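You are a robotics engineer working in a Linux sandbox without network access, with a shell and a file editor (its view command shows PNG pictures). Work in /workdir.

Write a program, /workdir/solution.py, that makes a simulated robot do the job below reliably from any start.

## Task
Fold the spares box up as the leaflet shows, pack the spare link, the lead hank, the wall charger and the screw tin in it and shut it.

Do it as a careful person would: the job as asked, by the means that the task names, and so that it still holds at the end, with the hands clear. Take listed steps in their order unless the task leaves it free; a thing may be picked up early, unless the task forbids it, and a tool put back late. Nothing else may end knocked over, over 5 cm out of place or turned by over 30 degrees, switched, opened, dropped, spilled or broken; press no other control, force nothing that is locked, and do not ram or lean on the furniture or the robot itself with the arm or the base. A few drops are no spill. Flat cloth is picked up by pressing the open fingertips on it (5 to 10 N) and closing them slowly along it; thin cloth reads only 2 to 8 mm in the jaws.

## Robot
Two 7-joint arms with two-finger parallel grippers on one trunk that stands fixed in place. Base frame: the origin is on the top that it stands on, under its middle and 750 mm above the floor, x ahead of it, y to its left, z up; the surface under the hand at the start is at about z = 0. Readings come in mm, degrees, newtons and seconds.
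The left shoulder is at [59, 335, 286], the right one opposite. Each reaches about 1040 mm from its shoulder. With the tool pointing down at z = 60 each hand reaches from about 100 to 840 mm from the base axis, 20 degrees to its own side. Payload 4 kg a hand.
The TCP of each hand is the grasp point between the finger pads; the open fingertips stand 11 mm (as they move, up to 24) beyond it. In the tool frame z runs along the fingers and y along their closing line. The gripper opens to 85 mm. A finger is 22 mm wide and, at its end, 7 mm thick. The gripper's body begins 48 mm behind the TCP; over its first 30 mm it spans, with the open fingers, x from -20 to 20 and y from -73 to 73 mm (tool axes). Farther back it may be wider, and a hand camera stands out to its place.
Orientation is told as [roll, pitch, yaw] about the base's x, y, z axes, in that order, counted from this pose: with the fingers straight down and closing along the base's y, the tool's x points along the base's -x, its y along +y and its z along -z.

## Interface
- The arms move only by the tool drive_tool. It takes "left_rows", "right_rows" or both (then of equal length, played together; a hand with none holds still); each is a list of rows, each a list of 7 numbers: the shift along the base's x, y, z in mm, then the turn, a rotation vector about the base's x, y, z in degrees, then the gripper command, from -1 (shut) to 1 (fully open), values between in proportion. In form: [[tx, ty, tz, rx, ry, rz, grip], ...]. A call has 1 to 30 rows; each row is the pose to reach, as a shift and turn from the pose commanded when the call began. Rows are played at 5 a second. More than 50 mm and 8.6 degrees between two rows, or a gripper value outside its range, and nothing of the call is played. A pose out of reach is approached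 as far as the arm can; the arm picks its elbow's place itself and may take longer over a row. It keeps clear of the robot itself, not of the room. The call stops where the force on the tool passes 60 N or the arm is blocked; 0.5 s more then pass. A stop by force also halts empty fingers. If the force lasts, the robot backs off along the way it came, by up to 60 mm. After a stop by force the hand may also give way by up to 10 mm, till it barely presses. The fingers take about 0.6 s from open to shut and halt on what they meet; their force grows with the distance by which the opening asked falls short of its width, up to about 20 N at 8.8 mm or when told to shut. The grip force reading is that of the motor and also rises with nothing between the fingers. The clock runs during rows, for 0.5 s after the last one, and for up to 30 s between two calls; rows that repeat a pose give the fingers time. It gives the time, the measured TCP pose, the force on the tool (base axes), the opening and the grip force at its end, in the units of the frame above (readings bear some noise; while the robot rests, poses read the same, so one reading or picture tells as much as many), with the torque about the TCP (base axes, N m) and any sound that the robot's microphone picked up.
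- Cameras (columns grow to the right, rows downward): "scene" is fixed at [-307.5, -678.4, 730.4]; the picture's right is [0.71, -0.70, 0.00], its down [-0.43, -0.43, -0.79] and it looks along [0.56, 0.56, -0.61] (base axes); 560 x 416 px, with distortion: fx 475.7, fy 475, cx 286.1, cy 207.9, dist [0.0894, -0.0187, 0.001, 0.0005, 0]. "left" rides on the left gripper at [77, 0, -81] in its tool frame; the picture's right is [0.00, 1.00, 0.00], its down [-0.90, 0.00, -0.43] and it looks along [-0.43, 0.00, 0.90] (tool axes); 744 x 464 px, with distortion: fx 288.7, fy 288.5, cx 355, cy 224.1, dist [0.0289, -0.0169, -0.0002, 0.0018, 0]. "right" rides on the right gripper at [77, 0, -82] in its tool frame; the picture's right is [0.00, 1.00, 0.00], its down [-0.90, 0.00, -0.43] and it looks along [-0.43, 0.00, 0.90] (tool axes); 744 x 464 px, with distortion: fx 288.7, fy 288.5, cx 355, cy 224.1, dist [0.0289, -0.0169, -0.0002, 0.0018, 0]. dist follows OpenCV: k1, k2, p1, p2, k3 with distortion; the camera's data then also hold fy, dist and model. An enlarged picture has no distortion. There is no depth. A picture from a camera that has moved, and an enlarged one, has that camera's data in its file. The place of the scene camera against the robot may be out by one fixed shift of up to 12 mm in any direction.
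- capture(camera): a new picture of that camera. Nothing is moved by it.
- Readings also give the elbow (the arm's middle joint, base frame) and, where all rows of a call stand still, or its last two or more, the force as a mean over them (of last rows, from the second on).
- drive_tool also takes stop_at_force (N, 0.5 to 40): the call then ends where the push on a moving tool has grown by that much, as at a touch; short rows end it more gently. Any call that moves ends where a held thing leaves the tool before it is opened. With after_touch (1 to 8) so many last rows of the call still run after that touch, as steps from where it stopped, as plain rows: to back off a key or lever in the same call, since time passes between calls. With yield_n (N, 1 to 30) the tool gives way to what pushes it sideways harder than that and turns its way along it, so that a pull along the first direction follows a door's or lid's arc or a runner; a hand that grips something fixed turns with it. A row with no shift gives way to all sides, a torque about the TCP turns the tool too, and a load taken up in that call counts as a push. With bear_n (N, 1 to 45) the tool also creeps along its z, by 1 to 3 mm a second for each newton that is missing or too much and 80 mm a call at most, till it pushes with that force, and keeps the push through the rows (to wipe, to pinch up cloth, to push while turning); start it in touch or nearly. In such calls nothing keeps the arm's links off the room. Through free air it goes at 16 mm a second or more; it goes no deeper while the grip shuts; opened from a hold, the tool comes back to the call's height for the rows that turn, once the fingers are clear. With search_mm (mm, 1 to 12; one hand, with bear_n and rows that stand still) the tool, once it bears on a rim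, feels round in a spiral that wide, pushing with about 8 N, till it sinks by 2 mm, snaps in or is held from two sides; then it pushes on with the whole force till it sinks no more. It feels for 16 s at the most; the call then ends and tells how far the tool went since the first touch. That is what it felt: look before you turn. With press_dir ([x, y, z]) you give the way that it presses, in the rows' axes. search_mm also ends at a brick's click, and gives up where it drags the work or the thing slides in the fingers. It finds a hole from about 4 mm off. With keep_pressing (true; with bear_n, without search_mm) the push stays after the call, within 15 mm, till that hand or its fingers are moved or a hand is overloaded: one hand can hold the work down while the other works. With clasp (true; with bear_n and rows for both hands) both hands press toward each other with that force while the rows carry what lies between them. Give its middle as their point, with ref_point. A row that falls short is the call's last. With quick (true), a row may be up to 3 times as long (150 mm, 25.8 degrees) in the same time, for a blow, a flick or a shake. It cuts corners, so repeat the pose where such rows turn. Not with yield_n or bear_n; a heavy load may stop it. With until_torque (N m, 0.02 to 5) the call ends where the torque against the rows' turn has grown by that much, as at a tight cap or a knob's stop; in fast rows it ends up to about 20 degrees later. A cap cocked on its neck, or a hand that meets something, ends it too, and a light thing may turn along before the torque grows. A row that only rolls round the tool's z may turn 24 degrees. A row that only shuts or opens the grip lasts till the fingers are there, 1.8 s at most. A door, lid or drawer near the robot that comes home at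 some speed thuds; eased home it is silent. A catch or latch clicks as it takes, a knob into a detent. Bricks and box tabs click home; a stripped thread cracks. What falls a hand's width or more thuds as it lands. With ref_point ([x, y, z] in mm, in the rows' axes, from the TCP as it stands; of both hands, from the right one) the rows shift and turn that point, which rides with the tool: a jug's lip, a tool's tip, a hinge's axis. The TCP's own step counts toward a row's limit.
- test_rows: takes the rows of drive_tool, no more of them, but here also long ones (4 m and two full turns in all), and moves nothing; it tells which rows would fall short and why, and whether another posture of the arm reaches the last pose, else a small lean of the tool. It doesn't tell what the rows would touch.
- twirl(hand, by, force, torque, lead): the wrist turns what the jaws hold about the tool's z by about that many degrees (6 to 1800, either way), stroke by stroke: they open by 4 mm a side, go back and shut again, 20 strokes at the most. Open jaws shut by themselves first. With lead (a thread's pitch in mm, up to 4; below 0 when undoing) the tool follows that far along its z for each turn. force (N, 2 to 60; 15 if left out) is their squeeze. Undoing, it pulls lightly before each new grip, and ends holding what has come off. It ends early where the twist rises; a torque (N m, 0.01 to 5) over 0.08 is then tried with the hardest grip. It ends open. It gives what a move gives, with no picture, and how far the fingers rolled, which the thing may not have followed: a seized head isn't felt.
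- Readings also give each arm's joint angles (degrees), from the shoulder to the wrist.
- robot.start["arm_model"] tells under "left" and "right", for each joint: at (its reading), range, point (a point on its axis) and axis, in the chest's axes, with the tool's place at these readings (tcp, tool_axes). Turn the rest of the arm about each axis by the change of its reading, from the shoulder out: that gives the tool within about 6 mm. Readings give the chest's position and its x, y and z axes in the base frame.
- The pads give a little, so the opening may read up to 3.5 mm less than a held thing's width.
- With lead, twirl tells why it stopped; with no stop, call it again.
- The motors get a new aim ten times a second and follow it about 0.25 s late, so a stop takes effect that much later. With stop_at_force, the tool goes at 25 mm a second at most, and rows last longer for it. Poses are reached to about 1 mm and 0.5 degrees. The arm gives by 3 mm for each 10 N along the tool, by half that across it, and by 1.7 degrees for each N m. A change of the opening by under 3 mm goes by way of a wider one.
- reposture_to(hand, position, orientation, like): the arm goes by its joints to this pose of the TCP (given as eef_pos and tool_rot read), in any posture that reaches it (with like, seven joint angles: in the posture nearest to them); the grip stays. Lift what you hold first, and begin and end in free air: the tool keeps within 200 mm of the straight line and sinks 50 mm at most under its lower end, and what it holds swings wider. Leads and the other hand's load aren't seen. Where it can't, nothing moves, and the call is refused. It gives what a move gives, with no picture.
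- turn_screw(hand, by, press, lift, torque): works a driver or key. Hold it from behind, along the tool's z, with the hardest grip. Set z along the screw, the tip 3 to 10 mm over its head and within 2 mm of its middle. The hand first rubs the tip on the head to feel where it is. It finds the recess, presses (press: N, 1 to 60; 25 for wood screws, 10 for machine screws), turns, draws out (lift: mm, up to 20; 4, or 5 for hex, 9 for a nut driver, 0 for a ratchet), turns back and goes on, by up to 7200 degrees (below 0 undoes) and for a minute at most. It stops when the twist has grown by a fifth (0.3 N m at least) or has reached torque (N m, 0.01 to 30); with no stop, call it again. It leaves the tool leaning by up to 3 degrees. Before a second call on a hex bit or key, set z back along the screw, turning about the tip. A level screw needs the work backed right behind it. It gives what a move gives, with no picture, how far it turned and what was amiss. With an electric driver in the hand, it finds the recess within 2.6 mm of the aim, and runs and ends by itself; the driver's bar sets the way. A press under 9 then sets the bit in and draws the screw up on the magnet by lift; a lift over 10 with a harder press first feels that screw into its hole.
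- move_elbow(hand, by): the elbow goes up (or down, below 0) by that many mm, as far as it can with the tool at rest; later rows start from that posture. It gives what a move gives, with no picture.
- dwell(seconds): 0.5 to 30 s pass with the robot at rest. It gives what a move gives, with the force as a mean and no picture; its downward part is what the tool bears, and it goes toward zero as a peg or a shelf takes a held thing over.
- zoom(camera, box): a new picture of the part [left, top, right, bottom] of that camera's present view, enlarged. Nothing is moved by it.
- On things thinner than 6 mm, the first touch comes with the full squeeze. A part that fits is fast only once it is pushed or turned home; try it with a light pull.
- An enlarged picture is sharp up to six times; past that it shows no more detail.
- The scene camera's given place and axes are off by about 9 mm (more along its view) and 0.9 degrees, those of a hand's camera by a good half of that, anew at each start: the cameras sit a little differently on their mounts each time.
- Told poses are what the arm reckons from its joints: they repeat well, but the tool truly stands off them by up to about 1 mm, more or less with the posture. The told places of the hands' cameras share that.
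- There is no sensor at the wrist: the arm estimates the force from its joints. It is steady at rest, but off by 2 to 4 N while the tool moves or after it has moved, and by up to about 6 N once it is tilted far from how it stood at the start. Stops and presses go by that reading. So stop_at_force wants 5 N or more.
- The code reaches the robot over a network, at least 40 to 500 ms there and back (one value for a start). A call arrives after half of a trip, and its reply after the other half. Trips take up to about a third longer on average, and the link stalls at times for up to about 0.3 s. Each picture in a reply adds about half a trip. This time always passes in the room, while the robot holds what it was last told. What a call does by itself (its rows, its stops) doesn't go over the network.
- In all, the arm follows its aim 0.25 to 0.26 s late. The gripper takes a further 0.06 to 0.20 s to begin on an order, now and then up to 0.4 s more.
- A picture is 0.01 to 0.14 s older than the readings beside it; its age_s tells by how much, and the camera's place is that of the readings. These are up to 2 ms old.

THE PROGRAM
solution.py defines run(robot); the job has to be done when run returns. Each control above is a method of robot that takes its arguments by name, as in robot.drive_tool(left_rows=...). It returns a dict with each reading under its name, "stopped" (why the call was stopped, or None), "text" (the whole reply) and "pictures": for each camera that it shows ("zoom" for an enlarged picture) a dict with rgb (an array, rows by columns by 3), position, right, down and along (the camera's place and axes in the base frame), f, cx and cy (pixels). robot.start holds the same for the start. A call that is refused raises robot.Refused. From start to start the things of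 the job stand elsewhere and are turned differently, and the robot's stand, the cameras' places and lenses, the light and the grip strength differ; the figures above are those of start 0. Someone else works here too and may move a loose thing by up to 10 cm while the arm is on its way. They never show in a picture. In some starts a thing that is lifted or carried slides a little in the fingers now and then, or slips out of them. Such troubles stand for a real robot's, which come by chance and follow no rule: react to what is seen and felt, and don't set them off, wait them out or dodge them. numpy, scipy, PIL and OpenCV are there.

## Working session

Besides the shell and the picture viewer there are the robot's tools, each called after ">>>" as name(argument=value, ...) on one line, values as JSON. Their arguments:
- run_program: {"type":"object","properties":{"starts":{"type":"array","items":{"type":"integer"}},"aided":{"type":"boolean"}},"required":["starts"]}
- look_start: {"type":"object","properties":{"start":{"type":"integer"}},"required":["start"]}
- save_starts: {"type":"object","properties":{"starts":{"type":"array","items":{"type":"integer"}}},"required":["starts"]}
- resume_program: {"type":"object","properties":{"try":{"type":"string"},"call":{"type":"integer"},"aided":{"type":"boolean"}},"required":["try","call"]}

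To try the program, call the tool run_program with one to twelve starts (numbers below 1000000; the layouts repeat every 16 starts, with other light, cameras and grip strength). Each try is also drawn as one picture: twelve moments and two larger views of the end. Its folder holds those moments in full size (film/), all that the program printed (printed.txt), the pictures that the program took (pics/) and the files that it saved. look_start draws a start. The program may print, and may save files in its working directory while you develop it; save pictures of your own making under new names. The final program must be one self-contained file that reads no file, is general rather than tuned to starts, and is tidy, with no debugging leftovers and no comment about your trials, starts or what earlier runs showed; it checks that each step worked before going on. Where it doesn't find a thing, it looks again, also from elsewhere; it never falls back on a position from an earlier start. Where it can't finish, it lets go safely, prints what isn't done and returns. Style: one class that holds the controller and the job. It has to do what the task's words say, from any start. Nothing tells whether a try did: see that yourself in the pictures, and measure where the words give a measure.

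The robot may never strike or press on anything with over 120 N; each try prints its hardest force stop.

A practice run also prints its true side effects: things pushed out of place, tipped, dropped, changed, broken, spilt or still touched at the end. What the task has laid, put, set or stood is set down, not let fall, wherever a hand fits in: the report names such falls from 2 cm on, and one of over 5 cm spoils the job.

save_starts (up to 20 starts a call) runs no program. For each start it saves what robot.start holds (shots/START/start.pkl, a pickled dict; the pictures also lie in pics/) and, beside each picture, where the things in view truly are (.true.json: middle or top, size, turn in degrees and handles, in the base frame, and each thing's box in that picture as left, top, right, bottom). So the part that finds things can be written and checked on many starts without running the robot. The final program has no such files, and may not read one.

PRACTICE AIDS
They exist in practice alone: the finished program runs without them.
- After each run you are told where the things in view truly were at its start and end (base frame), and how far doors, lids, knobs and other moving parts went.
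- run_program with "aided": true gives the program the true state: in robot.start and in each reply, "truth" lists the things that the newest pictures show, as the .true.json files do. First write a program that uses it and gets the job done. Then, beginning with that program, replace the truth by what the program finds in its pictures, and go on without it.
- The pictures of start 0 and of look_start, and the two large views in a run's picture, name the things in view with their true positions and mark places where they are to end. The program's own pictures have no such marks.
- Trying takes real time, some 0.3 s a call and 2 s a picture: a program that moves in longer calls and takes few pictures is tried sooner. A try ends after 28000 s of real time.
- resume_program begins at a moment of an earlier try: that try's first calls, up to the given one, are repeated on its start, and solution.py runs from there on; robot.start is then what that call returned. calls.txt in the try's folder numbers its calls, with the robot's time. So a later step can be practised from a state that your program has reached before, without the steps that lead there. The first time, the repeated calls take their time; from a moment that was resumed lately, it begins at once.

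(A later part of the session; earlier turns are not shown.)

View /workdir/dev/m74.png

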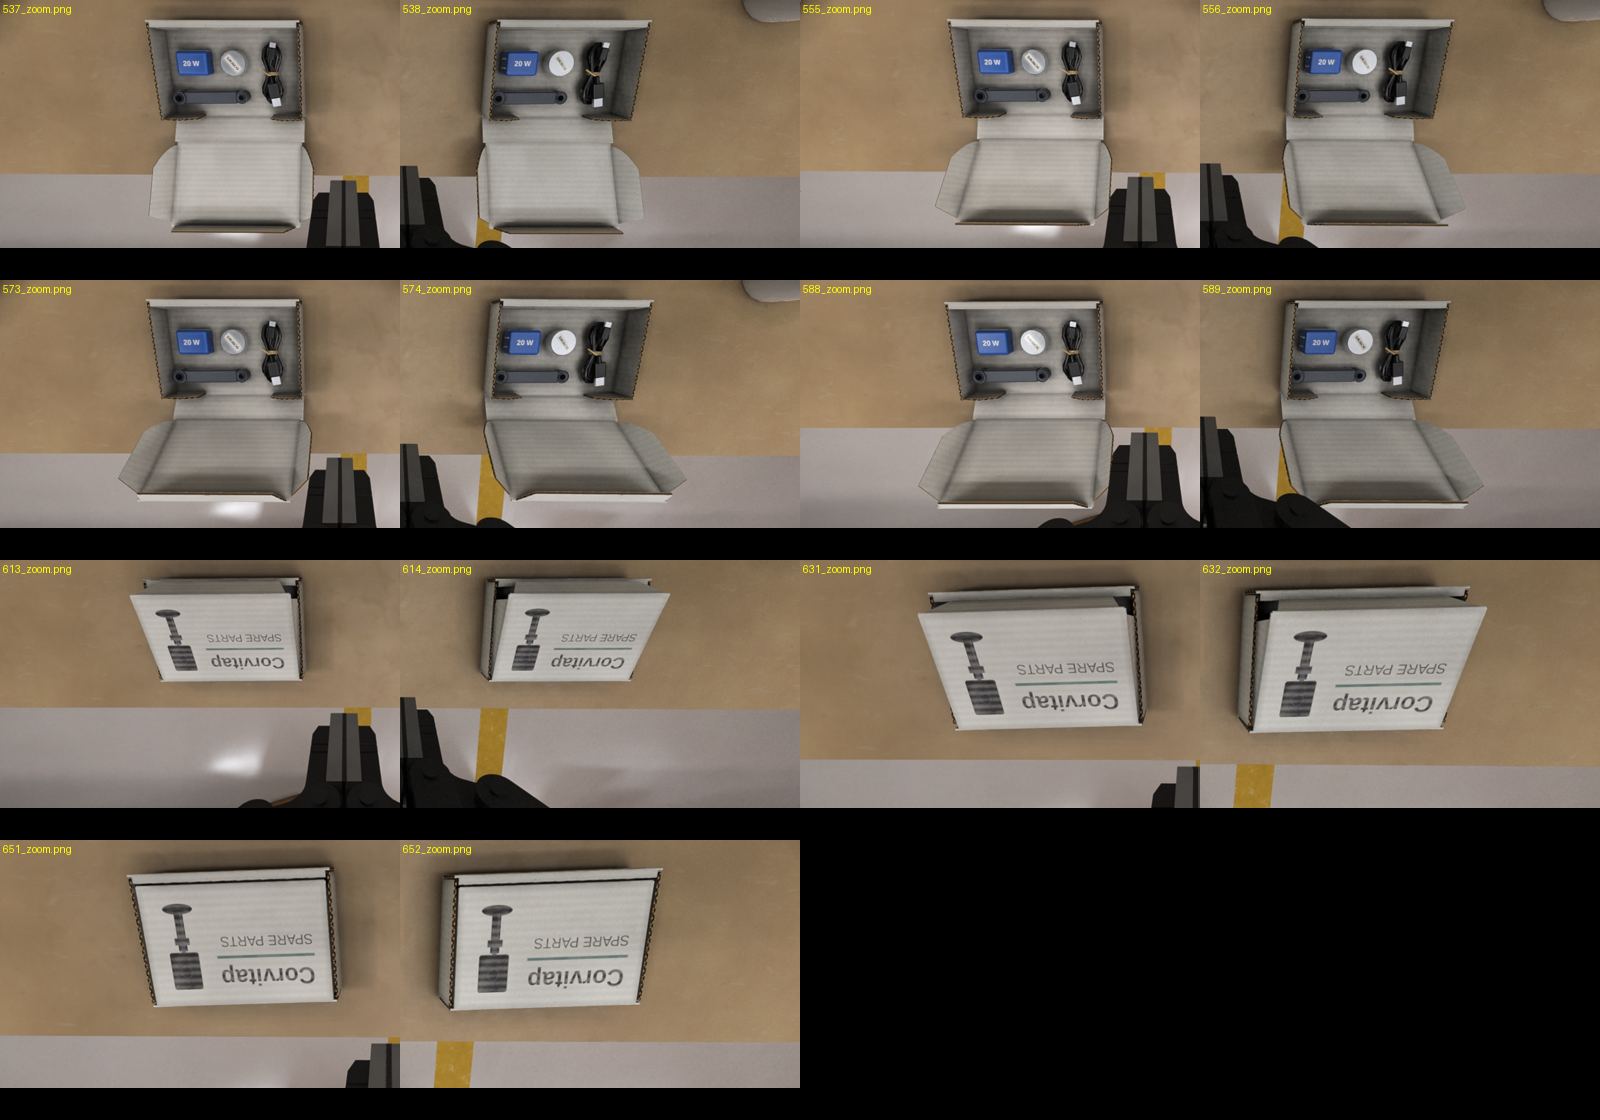

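View /workdir/dev/m74b.png

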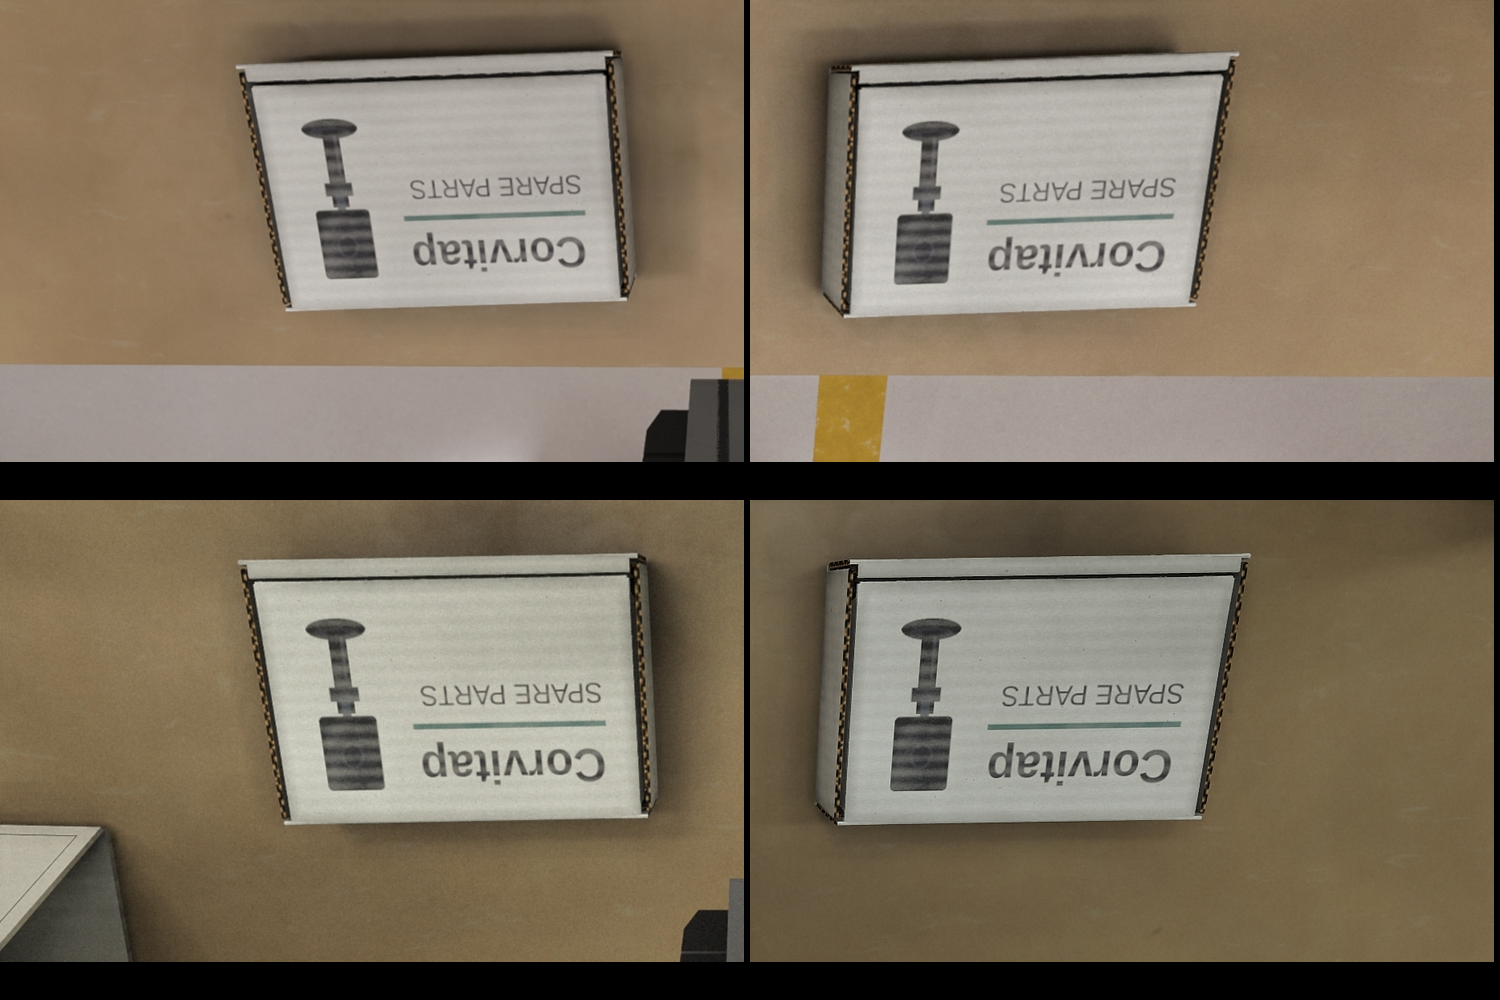

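```bash
cd /workdir; cat > dev/ends.py <<'E'
import glob,sys
from PIL import Image, ImageDraw
run=sys.argv[1]
ds=sorted(glob.glob(f'/workdir/runs/{run}_start*'),key=lambda d:int(d.split('start')[-1]))
W,H=380,236
im=Image.new('RGB',(W*4,H*((len(ds)*3+3)//4+0) ))
im=Image.new('RGB',(W*4,H*((len(ds)+1)//2)))
for k,d in enumerate(ds):
    z=sorted(glob.glob(d+'/pics/*_zoom.png'),key=lambda f:int(f.split('/')[-1].split('_')[0]))
    for c,f in enumerate((z[-9],z[-1])):
        a=Image.open(f); a.thumbnail((W,H)); x,y=((k%2)*2+c)*W,(k//2)*H
        im.paste(a,(x,y)); ImageDraw.Draw(im).text((x+3,y+3),d.split('_')[-1]+' '+f.split('/')[-1],fill=(255,255,0))
im.save('/workdir/dev/ends.png')
E
python3 dev/ends.py 081
```

```text
(no output)
```

View /workdir/dev/ends.png

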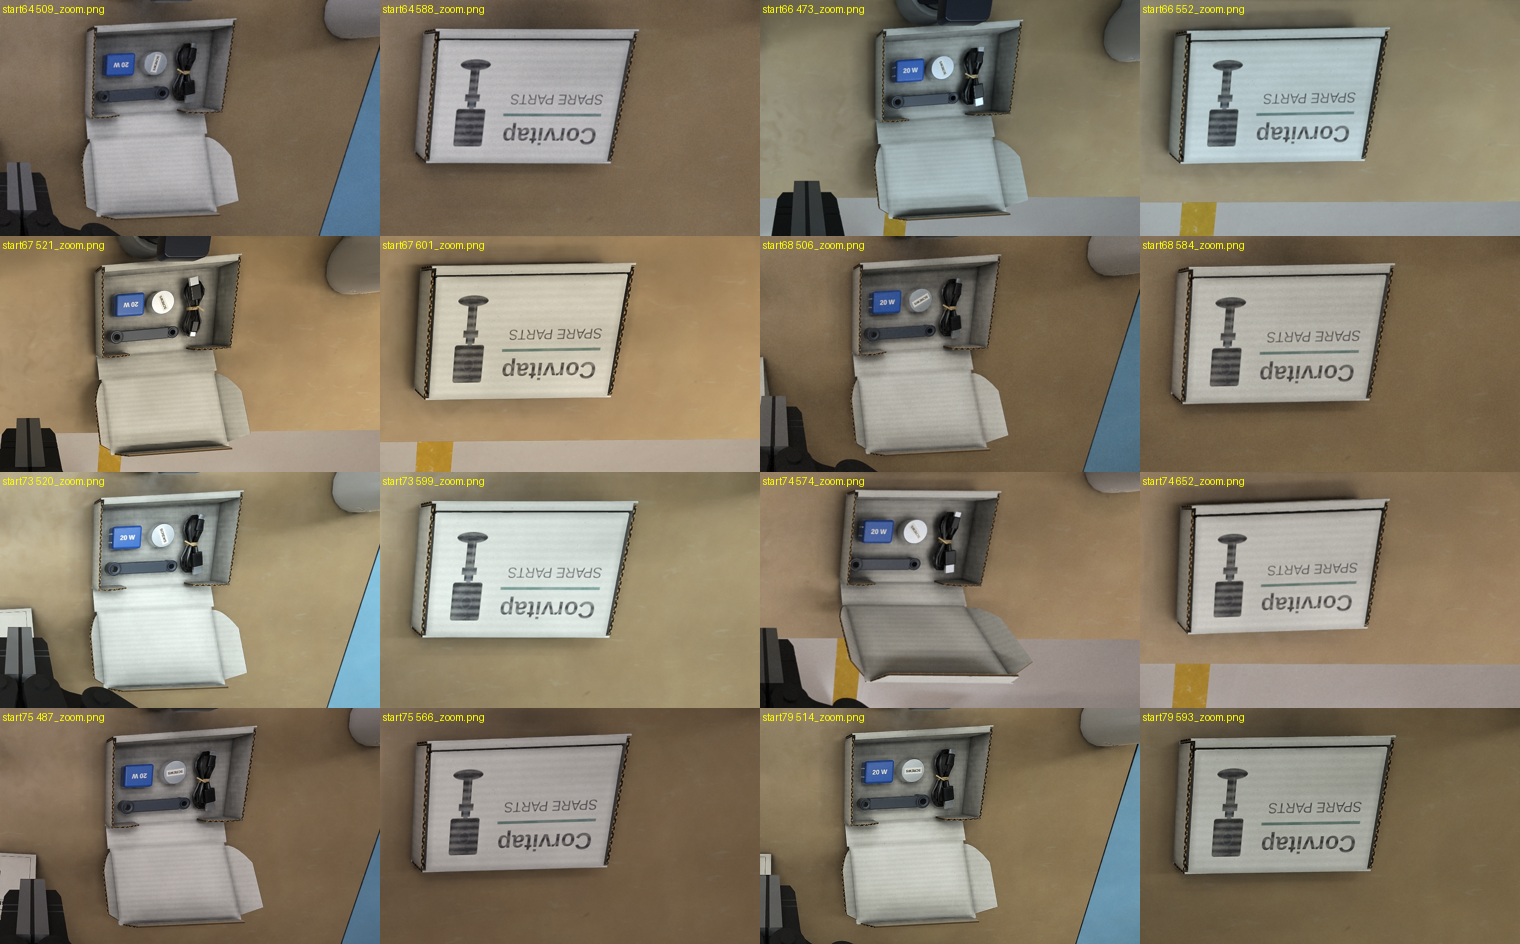

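>>> run_program(starts=[65,69,70,71,72,76,77,78])

```text
start 65: the program ran to its end; ended at 1387 s after 601 calls; force stops 1, the hardest at 60 N; side effects: none; picture: runs/082_start65/film.png
truly, at the start (base frame, mm): spares box middle [194.0, 44.0, 2.0], turned -90.0 degrees; spare link middle [9.0, 217.0, 8.0], turned 17.0 degrees; spares box inside top [196.0, 44.0, 3.0], turned -90.0 degrees; lead hank middle [254.0, 259.0, 11.0], turned 26.0 degrees; spares box right lid wing middle [363.0, -63.0, 2.0], turned to 0.0 degrees (shut 90.0, open 0.0); spares box right back ear middle [279.0, -71.0, 2.0], turned to 0.0 degrees (shut 90.0, open 0.0); spares box lid middle [361.0, 43.0, 2.0], turned to -0.0 degrees (shut 90.0, open 0.0); spares box left lid wing middle [364.0, 149.0, 2.0], turned to 0.0 degrees (shut 90.0, open 0.0); box leaflet middle [340.0, -305.0, 133.0], turned -92.0 degrees; spares box lid flap middle [437.0, 43.0, 2.0], turned to 0.0 degrees (shut 90.0, open 0.0); spares box left back ear middle [280.0, 159.0, 2.0], turned to 0.0 degrees (shut 90.0, open 0.0); spares box back wall middle [280.0, 44.0, 2.0], turned to -0.0 degrees (shut 90.0, open 0.0); spares box right side middle [194.0, -71.0, 2.0], turned to 0.0 degrees (shut 90.0, open 0.0); spares box left side middle [195.0, 160.0, 2.0], turned to 0.0 degrees (shut 90.0, open 0.0); spares box right front ear middle [107.0, -71.0, 2.0], turned to 0.0 degrees (shut 90.0, open 0.0); spares box left front ear middle [108.0, 160.0, 2.0], turned to 0.0 degrees (shut 90.0, open 0.0)
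truly, at the end (base frame, mm): spares box middle [201.0, 33.0, 2.0], turned -90.0 degrees; spares box inside top [203.0, 33.0, 3.0], turned -90.0 degrees; box leaflet middle [340.0, -305.0, 133.0], turned -92.0 degrees; spares box left lid wing middle [203.0, 126.0, 25.0], turned to 86.8 degrees (shut 90.0, open 0.0); spares box left side middle [201.0, 130.0, 21.0], turned to 89.1 degrees (shut 90.0, open 0.0); spares box lid middle [205.0, 33.0, 39.0], turned to 89.8 degrees (shut 90.0, open 0.0); spares box right lid wing middle [203.0, -60.0, 25.0], turned to 86.7 degrees (shut 90.0, open 0.0); spares box right side middle [201.0, -64.0, 21.0], turned to 88.8 degrees (shut 90.0, open 0.0); spares box wall top middle [137.0, 33.0, 40.0], turned to 87.0 degrees (shut 90.0, open 0.0); spares box right back ear middle [264.0, -42.0, 21.0], turned to 90.0 degrees (shut 90.0, open 0.0); spares box lid flap middle [144.0, 33.0, 24.0], turned to 90.5 degrees (shut 90.0, open 0.0); spares box right front ear middle [137.0, -40.0, 21.0], turned to 89.5 degrees (shut 90.0, open 0.0); spares box back wall middle [267.0, 33.0, 21.0], turned to 90.7 degrees (shut 90.0, open 0.0); spares box inner wall middle [141.0, 33.0, 21.0], turned to 91.9 degrees (shut 90.0, open 0.0); spares box front wall middle [134.0, 33.0, 21.0], turned to 89.2 degrees (shut 90.0, open 0.0)
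truly, parts that move: spares box right lid wing turns from 90 (shut) to 0 (open) degrees: 0 at the start, 0 to 90.8 on the way, 86.7 at the end; spares box right back ear turns from 90 (shut) to 0 (open) degrees: 0 at the start, -78 to 172 on the way, 90 at the end; spares box lid turns from 90 (shut) to 0 (open) degrees: -0 at the start, -0.3 to 89.8 on the way, 89.8 at the end; spares box left lid wing turns from 90 (shut) to 0 (open) degrees: 0 at the start, 0 to 95.8 on the way, 86.8 at the end; spares box lid flap turns from 90 (shut) to 0 (open) degrees: 0 at the start, 0 to 172 on the way, 90.5 at the end; spares box left back ear turns from 90 (shut) to 0 (open) degrees: 0 at the start, -78.1 to 172 on the way, 90.1 at the end; spares box back wall turns from 90 (shut) to 0 (open) degrees: -0 at the start, -0.2 to 90.7 on the way, 90.7 at the end; spares box right side turns from 90 (shut) to 0 (open) degrees: 0 at the start, 0 to 160.5 on the way, 88.8 at the end
While trying to fold the front wall: stopped in row 1 (right hand): the force on the tool passed its limit at 60 N (the readings are from after the stop); the commanded pose is now the measured one.
The box is folded, packed and shut.

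start 69: the program ran to its end; ended at 1289 s after 565 calls; force stops 0; side effects: none; picture: runs/082_start69/film.png
truly, at the start (base frame, mm): spares box middle [164.0, -36.0, 2.0], turned -86.0 degrees; spare link middle [17.0, 155.0, 8.0], turned -30.0 degrees; spares box inside top [166.0, -36.0, 3.0], turned -86.0 degrees; lead hank middle [310.0, 140.0, 11.0], turned 21.0 degrees; wall charger middle [10.0, -181.0, 11.0], turned -79.0 degrees; screw tin middle [208.0, -210.0, 9.0], turned -80.0 degrees; box leaflet middle [358.0, -374.0, 133.0], turned -88.0 degrees; spares box left lid wing middle [325.0, 81.0, 2.0], turned to 0.0 degrees (shut 90.0, open 0.0); spares box lid flap middle [406.0, -20.0, 2.0], turned to 0.0 degrees (shut 90.0, open 0.0); spares box lid middle [330.0, -25.0, 2.0], turned to -0.0 degrees (shut 90.0, open 0.0); spares box left back ear middle [241.0, 85.0, 2.0], turned to 0.0 degrees (shut 90.0, open 0.0); spares box right lid wing middle [340.0, -130.0, 2.0], turned to 0.0 degrees (shut 90.0, open 0.0); spares box back wall middle [250.0, -30.0, 2.0], turned to -0.0 degrees (shut 90.0, open 0.0); spares box right back ear middle [257.0, -145.0, 2.0], turned to 0.0 degrees (shut 90.0, open 0.0); spares box left side middle [156.0, 79.0, 2.0], turned to 0.0 degrees (shut 90.0, open 0.0); spares box right side middle [172.0, -152.0, 2.0], turned to 0.0 degrees (shut 90.0, open 0.0)
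truly, at the end (base frame, mm): spares box middle [198.0, 34.0, 2.0], turned -89.0 degrees; spares box inside top [200.0, 34.0, 3.0], turned -89.0 degrees; spares box left lid wing middle [199.0, 127.0, 25.0], turned to 86.8 degrees (shut 90.0, open 0.0); spares box left side middle [197.0, 131.0, 21.0], turned to 88.9 degrees (shut 90.0, open 0.0); spares box lid middle [203.0, 34.0, 39.0], turned to 89.8 degrees (shut 90.0, open 0.0); spares box right lid wing middle [202.0, -59.0, 25.0], turned to 86.8 degrees (shut 90.0, open 0.0); spares box right side middle [200.0, -63.0, 21.0], turned to 88.9 degrees (shut 90.0, open 0.0); spares box wall top middle [135.0, 33.0, 40.0], turned to 88.5 degrees (shut 90.0, open 0.0); box leaflet middle [358.0, -374.0, 133.0], turned -88.0 degrees; spares box right back ear middle [262.0, -40.0, 21.0], turned to 90.1 degrees (shut 90.0, open 0.0); spares box back wall middle [265.0, 35.0, 21.0], turned to 90.7 degrees (shut 90.0, open 0.0); spares box right front ear middle [136.0, -40.0, 21.0], turned to 89.5 degrees (shut 90.0, open 0.0); spares box lid flap middle [142.0, 33.0, 24.0], turned to 90.5 degrees (shut 90.0, open 0.0); spares box inner wall middle [139.0, 33.0, 21.0], turned to 90.4 degrees (shut 90.0, open 0.0); spares box front wall middle [131.0, 33.0, 21.0], turned to 89.2 degrees (shut 90.0, open 0.0)
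truly, parts that move: spares box left lid wing turns from 90 (shut) to 0 (open) degrees: 0 at the start, 0 to 101 on the way, 86.8 at the end; spares box lid flap turns from 90 (shut) to 0 (open) degrees: 0 at the start, 0 to 172 on the way, 90.5 at the end; spares box lid turns from 90 (shut) to 0 (open) degrees: -0 at the start, -0.2 to 89.8 on the way, 89.8 at the end; spares box left back ear turns from 90 (shut) to 0 (open) degrees: 0 at the start, -78.5 to 172 on the way, 90.1 at the end; spares box right lid wing turns from 90 (shut) to 0 (open) degrees: 0 at the start, 0 to 88.5 on the way, 86.8 at the end; spares box back wall turns from 90 (shut) to 0 (open) degrees: -0 at the start, -0.4 to 90.7 on the way, 90.7 at the end; spares box right back ear turns from 90 (shut) to 0 (open) degrees: 0 at the start, -50.6 to 172 on the way, 90.1 at the end; spares box left side turns from 90 (shut) to 0 (open) degrees: 0 at the start, 0 to 160.8 on the way, 88.9 at the end
While trying to pack the screw tin: the hand has lost what it held.
The box is folded, packed and shut.

start 70: the program ran to its end; ended at 1205 s after 534 calls; force stops 0; side effects: none; picture: runs/082_start70/film.png
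truly, at the start (base frame, mm): spares box middle [188.0, -25.0, 2.0], turned -79.0 degrees; spare link middle [23.0, 146.0, 8.0], turned 6.0 degrees; spares box inside top [189.0, -24.0, 3.0], turned -79.0 degrees; lead hank middle [211.0, 175.0, 11.0], turned 20.0 degrees; wall charger middle [30.0, -238.0, 11.0], turned -109.0 degrees; screw tin middle [181.0, -269.0, 9.0], turned -112.0 degrees; box leaflet middle [327.0, -409.0, 133.0], turned -91.0 degrees; spares box left lid wing middle [334.0, 111.0, 2.0], turned to 0.0 degrees (shut 90.0, open 0.0); spares box lid middle [351.0, 6.0, 2.0], turned to -0.0 degrees (shut 90.0, open 0.0); spares box lid flap middle [426.0, 20.0, 2.0], turned to 0.0 degrees (shut 90.0, open 0.0); spares box back wall middle [272.0, -9.0, 2.0], turned to -0.0 degrees (shut 90.0, open 0.0); spares box left back ear middle [250.0, 105.0, 2.0], turned to 0.0 degrees (shut 90.0, open 0.0); spares box right lid wing middle [373.0, -97.0, 2.0], turned to 0.0 degrees (shut 90.0, open 0.0); spares box right back ear middle [293.0, -122.0, 2.0], turned to 0.0 degrees (shut 90.0, open 0.0); spares box left side middle [166.0, 89.0, 2.0], turned to 0.0 degrees (shut 90.0, open 0.0); spares box right side middle [209.0, -138.0, 2.0], turned to 0.0 degrees (shut 90.0, open 0.0)
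truly, at the end (base frame, mm): spares box middle [200.0, 37.0, 2.0], turned -89.0 degrees; spares box inside top [202.0, 37.0, 3.0], turned -89.0 degrees; spares box left lid wing middle [201.0, 130.0, 25.0], turned to 86.8 degrees (shut 90.0, open 0.0); spares box left side middle [199.0, 134.0, 21.0], turned to 88.8 degrees (shut 90.0, open 0.0); spares box lid middle [205.0, 37.0, 39.0], turned to 89.8 degrees (shut 90.0, open 0.0); spares box right lid wing middle [204.0, -56.0, 25.0], turned to 86.9 degrees (shut 90.0, open 0.0); spares box right side middle [202.0, -60.0, 21.0], turned to 89.3 degrees (shut 90.0, open 0.0); spares box wall top middle [137.0, 36.0, 40.0], turned to 88.2 degrees (shut 90.0, open 0.0); box leaflet middle [327.0, -409.0, 133.0], turned -91.0 degrees; spares box lid flap middle [144.0, 36.0, 24.0], turned to 90.5 degrees (shut 90.0, open 0.0); spares box back wall middle [267.0, 38.0, 21.0], turned to 90.7 degrees (shut 90.0, open 0.0); spares box right back ear middle [265.0, -37.0, 21.0], turned to 90.1 degrees (shut 90.0, open 0.0); spares box inner wall middle [140.0, 36.0, 21.0], turned to 90.7 degrees (shut 90.0, open 0.0); spares box right front ear middle [138.0, -37.0, 21.0], turned to 89.5 degrees (shut 90.0, open 0.0); spares box front wall middle [133.0, 36.0, 21.0], turned to 89.2 degrees (shut 90.0, open 0.0)
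truly, parts that move: spares box left lid wing turns from 90 (shut) to 0 (open) degrees: 0 at the start, 0 to 97.8 on the way, 86.8 at the end; spares box lid turns from 90 (shut) to 0 (open) degrees: -0 at the start, -0.1 to 89.8 on the way, 89.8 at the end; spares box lid flap turns from 90 (shut) to 0 (open) degrees: 0 at the start, -0.1 to 172 on the way, 90.5 at the end; spares box back wall turns from 90 (shut) to 0 (open) degrees: -0 at the start, -0.5 to 90.7 on the way, 90.7 at the end; spares box left back ear turns from 90 (shut) to 0 (open) degrees: 0 at the start, -77.9 to 172 on the way, 90 at the end; spares box right lid wing turns from 90 (shut) to 0 (open) degrees: 0 at the start, 0 to 91.2 on the way, 86.9 at the end; spares box right back ear turns from 90 (shut) to 0 (open) degrees: 0 at the start, -78 to 172 on the way, 90.1 at the end; spares box left side turns from 90 (shut) to 0 (open) degrees: 0 at the start, 0 to 160.7 on the way, 88.8 at the end
The box is folded, packed and shut.

start 71: the program ran to its end; ended at 825 s after 360 calls; force stops 0; side effects: none; picture: runs/082_start71/film.png
truly, at the start (base frame, mm): spares box middle [188.0, 3.0, 2.0], turned -80.0 degrees; spare link middle [84.0, 210.0, 8.0], turned -21.0 degrees; spares box inside top [189.0, 3.0, 3.0], turned -80.0 degrees; lead hank middle [200.0, 197.0, 11.0], turned -1.0 degrees; wall charger middle [36.0, -210.0, 11.0], turned -76.0 degrees; spares box lid flap middle [427.0, 43.0, 2.0], turned to 0.0 degrees (shut 90.0, open 0.0); spares box left lid wing middle [337.0, 135.0, 2.0], turned to 0.0 degrees (shut 90.0, open 0.0); spares box lid middle [352.0, 30.0, 2.0], turned to -0.0 degrees (shut 90.0, open 0.0); spares box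 left back ear middle [252.0, 130.0, 2.0], turned to 0.0 degrees (shut 90.0, open 0.0); box leaflet middle [358.0, -408.0, 133.0], turned -90.0 degrees; spares box back wall middle [272.0, 17.0, 2.0], turned to -0.0 degrees (shut 90.0, open 0.0); spares box right lid wing middle [372.0, -74.0, 2.0], turned to 0.0 degrees (shut 90.0, open 0.0); spares box right back ear middle [291.0, -97.0, 2.0], turned to 0.0 degrees (shut 90.0, open 0.0); spares box left side middle [169.0, 117.0, 2.0], turned to 0.0 degrees (shut 90.0, open 0.0); spares box right side middle [207.0, -111.0, 2.0], turned to 0.0 degrees (shut 90.0, open 0.0); spares box left front ear middle [83.0, 102.0, 2.0], turned to 0.0 degrees (shut 90.0, open 0.0)
truly, at the end (base frame, mm): spares box middle [155.0, 26.0, 2.0], turned -86.0 degrees; spare link middle [120.0, 299.0, 8.0], turned -20.0 degrees; spares box inside top [156.0, 26.0, 3.0], turned -86.0 degrees; lead hank middle [200.0, 197.0, 11.0], turned -1.0 degrees; wall charger middle [36.0, -210.0, 11.0], turned -76.0 degrees; screw tin middle [106.0, -252.0, 9.0], turned -118.0 degrees; spares box left back ear middle [213.0, 105.0, 21.0], turned to 89.2 degrees (shut 90.0, open 0.0); spares box left side middle [148.0, 122.0, 21.0], turned to 89.0 degrees (shut 90.0, open 0.0); spares box right side middle [161.0, -71.0, 21.0], turned to 89.4 degrees (shut 90.0, open 0.0); spares box left lid wing middle [316.0, 138.0, 12.0], turned to 48.6 degrees (shut 90.0, open 0.0); spares box right back ear middle [223.0, -45.0, 21.0], turned to 89.4 degrees (shut 90.0, open 0.0); spares box wall top middle [91.0, 21.0, 40.0], turned to 88.7 degrees (shut 90.0, open 0.0); box leaflet middle [358.0, -408.0, 133.0], turned -90.0 degrees; spares box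 right lid wing middle [330.0, -65.0, 11.0], turned to 43.9 degrees (shut 90.0, open 0.0); spares box back wall middle [240.0, 32.0, 2.0], turned to -0.1 degrees (shut 90.0, open 0.0); spares box inner wall middle [95.0, 21.0, 21.0], turned to 90.2 degrees (shut 90.0, open 0.0)
truly, parts that move: spares box lid flap turns from 90 (shut) to 0 (open) degrees: 0 at the start, 0 to 172 on the way, 90.3 at the end; spares box left lid wing turns from 90 (shut) to 0 (open) degrees: 0 at the start, -0.1 to 98.2 on the way, 48.6 at the end; spares box lid turns from 90 (shut) to 0 (open) degrees: -0 at the start, -0.2 to 0.3 on the way, 0.1 at the end; spares box left back ear turns from 90 (shut) to 0 (open) degrees: 0 at the start, -60.6 to 172 on the way, 89.2 at the end; spares box back wall turns from 90 (shut) to 0 (open) degrees: -0 at the start, -0.3 to 0.3 on the way, -0.1 at the end; spares box right lid wing turns from 90 (shut) to 0 (open) degrees: 0 at the start, 0 to 85.5 on the way, 43.9 at the end; spares box right back ear turns from 90 (shut) to 0 (open) degrees: 0 at the start, -70.9 to 172 on the way, 89.4 at the end; spares box left side turns from 90 (shut) to 0 (open) degrees: 0 at the start, 0 to 156.5 on the way, 89 at the end
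While trying to pack the spare link: no hand can carry the spare link.
While trying to pack the spare link: no hand can carry the spare link.
While trying to pack the spare link: no hand can carry the spare link.
While trying to pack the spare link: no hand can carry the spare link.
While trying to pack the spare link: no hand can carry the spare link.
While trying to pack the spare link: no hand can carry the spare link.
While trying to pack the spare link: no hand can carry the spare link.
While trying to pack the spare link: no hand can carry the spare link.
Giving up: could not pack the spare link. Not done: pack the things, shut the box.

start 72: the program ran to its end; ended at 61 s after 18 calls; force stops 0; side effects: none; picture: runs/082_start72/film.png
truly, at the start (base frame, mm): spares box middle [165.0, -33.0, 2.0], turned -81.0 degrees; spare link middle [16.0, 169.0, 8.0], turned 32.0 degrees; lead hank middle [164.0, 216.0, 11.0], turned -6.0 degrees; wall charger middle [7.0, -178.0, 11.0], turned -107.0 degrees; screw tin middle [167.0, -264.0, 9.0], turned -126.0 degrees; box leaflet middle [346.0, -382.0, 133.0], turned -80.0 degrees; spares box lid flap middle [404.0, 6.0, 2.0], turned to 0.0 degrees (shut 90.0, open 0.0); spares box lid middle [329.0, -6.0, 2.0], turned to -0.0 degrees (shut 90.0, open 0.0); spares box left lid wing middle [314.0, 99.0, 2.0], turned to 0.0 degrees (shut 90.0, open 0.0); spares box right lid wing middle [349.0, -110.0, 2.0], turned to 0.0 degrees (shut 90.0, open 0.0); spares box back wall middle [250.0, -19.0, 2.0], turned to -0.0 degrees (shut 90.0, open 0.0); spares box left back ear middle [230.0, 95.0, 2.0], turned to 0.0 degrees (shut 90.0, open 0.0); spares box right back ear middle [267.0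, -133.0, 2.0], turned to 0.0 degrees (shut 90.0, open 0.0); spares box right side middle [184.0, -147.0, 2.0], turned to 0.0 degrees (shut 90.0, open 0.0); spares box left side middle [146.0, 81.0, 2.0], turned to 0.0 degrees (shut 90.0, open 0.0); spares box left front ear middle [61.0, 67.0, 2.0], turned to 0.0 degrees (shut 90.0, open 0.0)
truly, at the end (base frame, mm): spares box middle [165.0, -33.0, 2.0], turned -81.0 degrees; spare link middle [16.0, 169.0, 8.0], turned 32.0 degrees; spares box inside top [167.0, -33.0, 3.0], turned -81.0 degrees; lead hank middle [164.0, 216.0, 11.0], turned -6.0 degrees; wall charger middle [7.0, -178.0, 11.0], turned -107.0 degrees; screw tin middle [167.0, -264.0, 9.0], turned -126.0 degrees; spares box right side middle [184.0, -147.0, 2.0], turned to 0.0 degrees (shut 90.0, open 0.0); spares box right back ear middle [267.0, -133.0, 2.0], turned to 0.0 degrees (shut 90.0, open 0.0); box leaflet middle [346.0, -382.0, 133.0], turned -80.0 degrees; spares box left back ear middle [230.0, 95.0, 2.0], turned to 0.0 degrees (shut 90.0, open 0.0); spares box right front ear middle [98.0, -161.0, 2.0], turned to 0.0 degrees (shut 90.0, open 0.0); spares box left side middle [146.0, 81.0, 2.0], turned to 0.0 degrees (shut 90.0, open 0.0); spares box left lid wing middle [314.0, 99.0, 2.0], turned to 0.0 degrees (shut 90.0, open 0.0); spares box right lid wing middle [349.0, -110.0, 2.0], turned to 0.0 degrees (shut 90.0, open 0.0); spares box back wall middle [250.0, -19.0, 2.0], turned to -0.0 degrees (shut 90.0, open 0.0); spares box front wall middle [80.0, -47.0, 2.0], turned to -0.0 degrees (shut 90.0, open 0.0)
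truly, parts that move: spares box lid flap turns from 90 (shut) to 0 (open) degrees: 0 at the start, 0 to 0 on the way, 0 at the end; spares box lid turns from 90 (shut) to 0 (open) degrees: -0 at the start, -0 to -0 on the way, -0 at the end; spares box left lid wing turns from 90 (shut) to 0 (open) degrees: 0 at the start, 0 to 0 on the way, 0 at the end; spares box right lid wing turns from 90 (shut) to 0 (open) degrees: 0 at the start, 0 to 0 on the way, 0 at the end; spares box back wall turns from 90 (shut) to 0 (open) degrees: -0 at the start, -0 to -0 on the way, -0 at the end; spares box left back ear turns from 90 (shut) to 0 (open) degrees: 0 at the start, 0 to 0 on the way, 0 at the end; spares box right back ear turns from 90 (shut) to 0 (open) degrees: 0 at the start, 0 to 0 on the way, 0 at the end; spares box right side turns from 90 (shut) to 0 (open) degrees: 0 at the start, 0 to 0 on the way, 0 at the end
Giving up: the flat blank is not to be seen. Not done: find the box, fold the tray, fold the lid's wings and flap, pack the things, shut the box.

start 76: the program ran to its end; ended at 1151 s after 533 calls; force stops 0; side effects: none; picture: runs/082_start76/film.png
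truly, at the start (base frame, mm): spares box middle [139.0, -44.0, 2.0], turned -91.0 degrees; spare link middle [150.0, 220.0, 8.0], turned -2.0 degrees; spares box inside top [141.0, -44.0, 3.0], turned -91.0 degrees; lead hank middle [212.0, 143.0, 11.0], turned 4.0 degrees; wall charger middle [32.0, -234.0, 11.0], turned -65.0 degrees; box leaflet middle [350.0, -401.0, 133.0], turned -89.0 degrees; spares box lid flap middle [382.0, -48.0, 2.0], turned to 0.0 degrees (shut 90.0, open 0.0); spares box left lid wing middle [310.0, 59.0, 2.0], turned to 0.0 degrees (shut 90.0, open 0.0); spares box lid middle [306.0, -47.0, 2.0], turned to -0.0 degrees (shut 90.0, open 0.0); spares box right lid wing middle [306.0, -153.0, 2.0], turned to 0.0 degrees (shut 90.0, open 0.0); spares box left back ear middle [226.0, 70.0, 2.0], turned to 0.0 degrees (shut 90.0, open 0.0); spares box back wall middle [225.0, -45.0, 2.0], turned to -0.0 degrees (shut 90.0, open 0.0); spares box right back ear middle [222.0, -161.0, 2.0], turned to 0.0 degrees (shut 90.0, open 0.0); spares box left side middle [141.0, 72.0, 2.0], turned to 0.0 degrees (shut 90.0, open 0.0); spares box right side middle [137.0, -160.0, 2.0], turned to 0.0 degrees (shut 90.0, open 0.0)
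truly, at the end (base frame, mm): spares box middle [202.0, 35.0, 2.0], turned -89.0 degrees; spares box inside top [204.0, 35.0, 3.0], turned -89.0 degrees; spares box left lid wing middle [203.0, 128.0, 25.0], turned to 86.8 degrees (shut 90.0, open 0.0); spares box left side middle [201.0, 132.0, 21.0], turned to 88.9 degrees (shut 90.0, open 0.0); spares box lid middle [207.0, 35.0, 39.0], turned to 90.1 degrees (shut 90.0, open 0.0); spares box right lid wing middle [205.0, -58.0, 25.0], turned to 86.9 degrees (shut 90.0, open 0.0); spares box right side middle [203.0, -62.0, 21.0], turned to 89.2 degrees (shut 90.0, open 0.0); spares box wall top middle [139.0, 34.0, 40.0], turned to 88.1 degrees (shut 90.0, open 0.0); spares box right back ear middle [266.0, -40.0, 21.0], turned to 90.1 degrees (shut 90.0, open 0.0); spares box lid flap middle [146.0, 34.0, 23.0], turned to 90.3 degrees (shut 90.0, open 0.0); spares box back wall middle [269.0, 35.0, 21.0], turned to 90.7 degrees (shut 90.0, open 0.0); box leaflet middle [350.0, -401.0, 133.0], turned -89.0 degrees; spares box right front ear middle [139.0, -39.0, 21.0], turned to 89.5 degrees (shut 90.0, open 0.0); spares box inner wall middle [142.0, 34.0, 21.0], turned to 90.8 degrees (shut 90.0, open 0.0); spares box front wall middle [135.0, 34.0, 21.0], turned to 89.2 degrees (shut 90.0, open 0.0)
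truly, parts that move: spares box lid flap turns from 90 (shut) to 0 (open) degrees: 0 at the start, -0.1 to 172 on the way, 90.3 at the end; spares box left lid wing turns from 90 (shut) to 0 (open) degrees: 0 at the start, -0.1 to 97.2 on the way, 86.8 at the end; spares box lid turns from 90 (shut) to 0 (open) degrees: -0 at the start, -0.2 to 90.1 on the way, 90.1 at the end; spares box right lid wing turns from 90 (shut) to 0 (open) degrees: 0 at the start, 0 to 89.1 on the way, 86.9 at the end; spares box left back ear turns from 90 (shut) to 0 (open) degrees: 0 at the start, -78.3 to 172 on the way, 90 at the end; spares box back wall turns from 90 (shut) to 0 (open) degrees: -0 at the start, -0.6 to 90.7 on the way, 90.7 at the end; spares box right back ear turns from 90 (shut) to 0 (open) degrees: 0 at the start, -77.2 to 172 on the way, 90.1 at the end; spares box left side turns from 90 (shut) to 0 (open) degrees: 0 at the start, 0 to 160.7 on the way, 88.9 at the end
The box is folded, packed and shut.

start 77: the program ran to its end; ended at 1188 s after 532 calls; force stops 0; side effects: none; picture: runs/082_start77/film.png
truly, at the start (base frame, mm): spares box middle [190.0, -43.0, 2.0], turned -70.0 degrees; spare link middle [65.0, 154.0, 8.0], turned 12.0 degrees; spares box inside top [192.0, -43.0, 3.0], turned -70.0 degrees; lead hank middle [247.0, 180.0, 11.0], turned 1.0 degrees; wall charger middle [-1.0, -185.0, 11.0], turned -109.0 degrees; screw tin middle [169.0, -275.0, 9.0], turned -112.0 degrees; box leaflet middle [318.0, -416.0, 133.0], turned -92.0 degrees; spares box left lid wing middle [313.0, 114.0, 2.0], turned to 0.0 degrees (shut 90.0, open 0.0); spares box lid flap middle [418.0, 39.0, 2.0], turned to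 0.0 degrees (shut 90.0, open 0.0); spares box lid middle [347.0, 13.0, 2.0], turned to -0.0 degrees (shut 90.0, open 0.0); spares box left back ear middle [231.0, 94.0, 2.0], turned to 0.0 degrees (shut 90.0, open 0.0); spares box back wall middle [271.0, -14.0, 2.0], turned to -0.0 degrees (shut 90.0, open 0.0); spares box right back ear middle [310.0, -123.0, 2.0], turned to 0.0 degrees (shut 90.0, open 0.0); spares box right lid wing middle [385.0, -86.0, 2.0], turned to 0.0 degrees (shut 90.0, open 0.0); spares box left side middle [151.0, 65.0, 2.0], turned to 0.0 degrees (shut 90.0, open 0.0); spares box right side middle [230.0, -152.0, 2.0], turned to 0.0 degrees (shut 90.0, open 0.0)
truly, at the end (base frame, mm): spares box middle [202.0, 35.0, 2.0], turned -89.0 degrees; spares box inside top [203.0, 35.0, 3.0], turned -89.0 degrees; spares box left lid wing middle [202.0, 128.0, 25.0], turned to 86.8 degrees (shut 90.0, open 0.0); spares box left side middle [200.0, 132.0, 21.0], turned to 88.8 degrees (shut 90.0, open 0.0); spares box lid middle [206.0, 35.0, 39.0], turned to 89.8 degrees (shut 90.0, open 0.0); spares box right lid wing middle [205.0, -58.0, 25.0], turned to 86.9 degrees (shut 90.0, open 0.0); spares box right side middle [203.0, -62.0, 21.0], turned to 89.2 degrees (shut 90.0, open 0.0); spares box wall top middle [138.0, 34.0, 40.0], turned to 88.3 degrees (shut 90.0, open 0.0); spares box right back ear middle [266.0, -39.0, 21.0], turned to 90.1 degrees (shut 90.0, open 0.0); spares box lid flap middle [145.0, 34.0, 24.0], turned to 90.5 degrees (shut 90.0, open 0.0); box leaflet middle [318.0, -416.0, 133.0], turned -92.0 degrees; spares box back wall middle [268.0, 36.0, 21.0], turned to 90.7 degrees (shut 90.0, open 0.0); spares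 box right front ear middle [139.0, -39.0, 21.0], turned to 89.5 degrees (shut 90.0, open 0.0); spares box inner wall middle [142.0, 34.0, 21.0], turned to 90.7 degrees (shut 90.0, open 0.0); spares box front wall middle [135.0, 34.0, 21.0], turned to 89.2 degrees (shut 90.0, open 0.0)
truly, parts that move: spares box left lid wing turns from 90 (shut) to 0 (open) degrees: 0 at the start, -0.1 to 97.1 on the way, 86.8 at the end; spares box lid flap turns from 90 (shut) to 0 (open) degrees: 0 at the start, 0 to 172 on the way, 90.5 at the end; spares box lid turns from 90 (shut) to 0 (open) degrees: -0 at the start, -0.3 to 89.8 on the way, 89.8 at the end; spares box left back ear turns from 90 (shut) to 0 (open) degrees: 0 at the start, -78.5 to 172 on the way, 90 at the end; spares box back wall turns from 90 (shut) to 0 (open) degrees: -0 at the start, -0.6 to 90.7 on the way, 90.7 at the end; spares box right back ear turns from 90 (shut) to 0 (open) degrees: 0 at the start, -78.2 to 172 on the way, 90.1 at the end; spares box right lid wing turns from 90 (shut) to 0 (open) degrees: 0 at the start, 0 to 90.9 on the way, 86.9 at the end; spares box left side turns from 90 (shut) to 0 (open) degrees: 0 at the start, 0 to 160.8 on the way, 88.8 at the end
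The box is folded, packed and shut.

start 78: the program ran to its end; ended at 1521 s after 580 calls; force stops 0; side effects: none; picture: runs/082_start78/film.png
truly, at the start (base frame, mm): spares box middle [186.0, -5.0, 2.0], turned 84.0 degrees; spare link middle [175.0, -209.0, 8.0], turned -147.0 degrees; spares box inside top [185.0, -4.0, 3.0], turned 84.0 degrees; lead hank middle [20.0, -185.0, 11.0], turned -179.0 degrees; wall charger middle [170.0, 177.0, 11.0], turned 86.0 degrees; screw tin middle [118.0, 194.0, 9.0], turned 92.0 degrees; spares box left front ear middle [260.0, -129.0, 2.0], turned to 0.0 degrees (shut 90.0, open 0.0); spares box inner wall middle [316.0, -19.0, 2.0], turned to 0.0 degrees (shut 90.0, open 0.0); spares box wall top middle [294.0, -16.0, 2.0], turned to -0.0 degrees (shut 90.0, open 0.0); spares box right front ear middle [285.0, 101.0, 2.0], turned to 0.0 degrees (shut 90.0, open 0.0); spares box front wall middle [272.0, -14.0, 2.0], turned to -0.0 degrees (shut 90.0, open 0.0); spares box left side middle [174.0, -120.0, 2.0], turned to 0.0 degrees (shut 90.0, open 0.0); spares box right side middle [199.0, 110.0, 2.0], turned to 0.0 degrees (shut 90.0, open 0.0)
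truly, at the end (base frame, mm): spares box middle [213.0, 36.0, 2.0], turned -89.0 degrees; spares box inside top [215.0, 36.0, 3.0], turned -89.0 degrees; spares box left lid wing middle [213.0, 128.0, 25.0], turned to 86.9 degrees (shut 90.0, open 0.0); spares box left side middle [211.0, 132.0, 21.0], turned to 89.3 degrees (shut 90.0, open 0.0); spares box lid middle [218.0, 36.0, 39.0], turned to 90.0 degrees (shut 90.0, open 0.0); spares box right lid wing middle [217.0, -57.0, 25.0], turned to 86.9 degrees (shut 90.0, open 0.0); spares box right side middle [215.0, -61.0, 21.0], turned to 89.3 degrees (shut 90.0, open 0.0); spares box wall top middle [150.0, 34.0, 39.0], turned to 92.3 degrees (shut 90.0, open 0.0); spares box lid flap middle [157.0, 34.0, 23.0], turned to 90.5 degrees (shut 90.0, open 0.0); spares box right front ear middle [151.0, -39.0, 21.0], turned to 89.5 degrees (shut 90.0, open 0.0); spares box inner wall middle [153.0, 34.0, 21.0], turned to 86.7 degrees (shut 90.0, open 0.0); spares box right back ear middle [278.0, -38.0, 21.0], turned to 90.1 degrees (shut 90.0, open 0.0); spares box back wall middle [280.0, 37.0, 21.0], turned to 90.7 degrees (shut 90.0, open 0.0); spares box front wall middle [146.0, 34.0, 21.0], turned to 89.2 degrees (shut 90.0, open 0.0); box leaflet middle [-123.0, 339.0, 133.0], turned 89.0 degrees
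truly, parts that move: spares box left front ear turns from 90 (shut) to 0 (open) degrees: 0 at the start, -77.9 to 160.3 on the way, 89.5 at the end; spares box inner wall turns from 90 (shut) to 0 (open) degrees: 0 at the start, 0 to 150.7 on the way, 86.7 at the end; spares box wall top turns from 90 (shut) to 0 (open) degrees: -0 at the start, -0 to 95.3 on the way, 92.3 at the end; spares box right front ear turns from 90 (shut) to 0 (open) degrees: 0 at the start, -77.3 to 165.6 on the way, 89.5 at the end; spares box front wall turns from 90 (shut) to 0 (open) degrees: -0 at the start, -0.2 to 90.7 on the way, 89.2 at the end; spares box left side turns from 90 (shut) to 0 (open) degrees: 0 at the start, 0 to 160.5 on the way, 89.3 at the end; spares box right side turns from 90 (shut) to 0 (open) degrees: 0 at the start, 0 to 160.5 on the way, 89.3 at the end; spares box right back ear turns from 90 (shut) to 0 (open) degrees: 0 at the start, -77.3 to 172 on the way, 90.1 at the end
The box is folded, packed and shut.
```

```bash
cd /workdir/runs; cat 082_start72/calls.txt | tr '\n' ';'; ls 082_start72/pics; python3 - <<'E'
import glob
from PIL import Image, ImageDraw
z=sorted(glob.glob('082_start72/pics/*.png'))
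z=[f for f in z if 'scene' not in f][-6:]
W,H=560,350
im=Image.new('RGB',(W*2,H*3))
for k,f in enumerate(z):
    a=Image.open(f); a.thumbnail((W,H)); im.paste(a,((k%2)*W,(k//2)*H)); ImageDraw.Draw(im).text(((k%2)*W+3,(k//2)*H+3),f.split('/')[-1],fill=(255,255,0))
im.save('/workdir/dev/m72.png')
E
ls /workdir/dev | tr '\n' ' '
```

```text
1 0.8 s drive_tool;2 1.9 s drive_tool;3 3.9 s reposture_to;4 5.6 s drive_tool;5 9.8 s reposture_to;6 11.5 s drive_tool;7 11.7 s capture;8 11.9 s capture;9 13.8 s reposture_to;10 15.1 s reposture_to;11 15.2 s capture;12 15.5 s capture;13 27.1 s reposture_to;14 38.0 s reposture_to;15 38.2 s capture;16 38.5 s capture;17 49.9 s reposture_to;18 60.6 s reposture_to;000_left.json
000_left.png
000_right.json
000_right.png
000_scene.json
000_scene.png
009_left.json
009_left.png
010_right.json
010_right.png
013_left.json
013_left.png
014_right.json
014_right.png
019_left.json
019_left.png
020_right.json
020_right.png
arm.py base.py cover.py ctl.py ctl2.py e1.py e10.py e11.py e12.py e13.py e14.py e15.py e2.py e3.py e4.py e5.py e6.py e7.py e8.py e9.py ends.png ends.py evalbox.py evalleaf.py evalthing.py m72.png m74.png m74b.png ops.py ops2.py shots.py stagemap.py true_local.json true_pose.json vis.py 
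```

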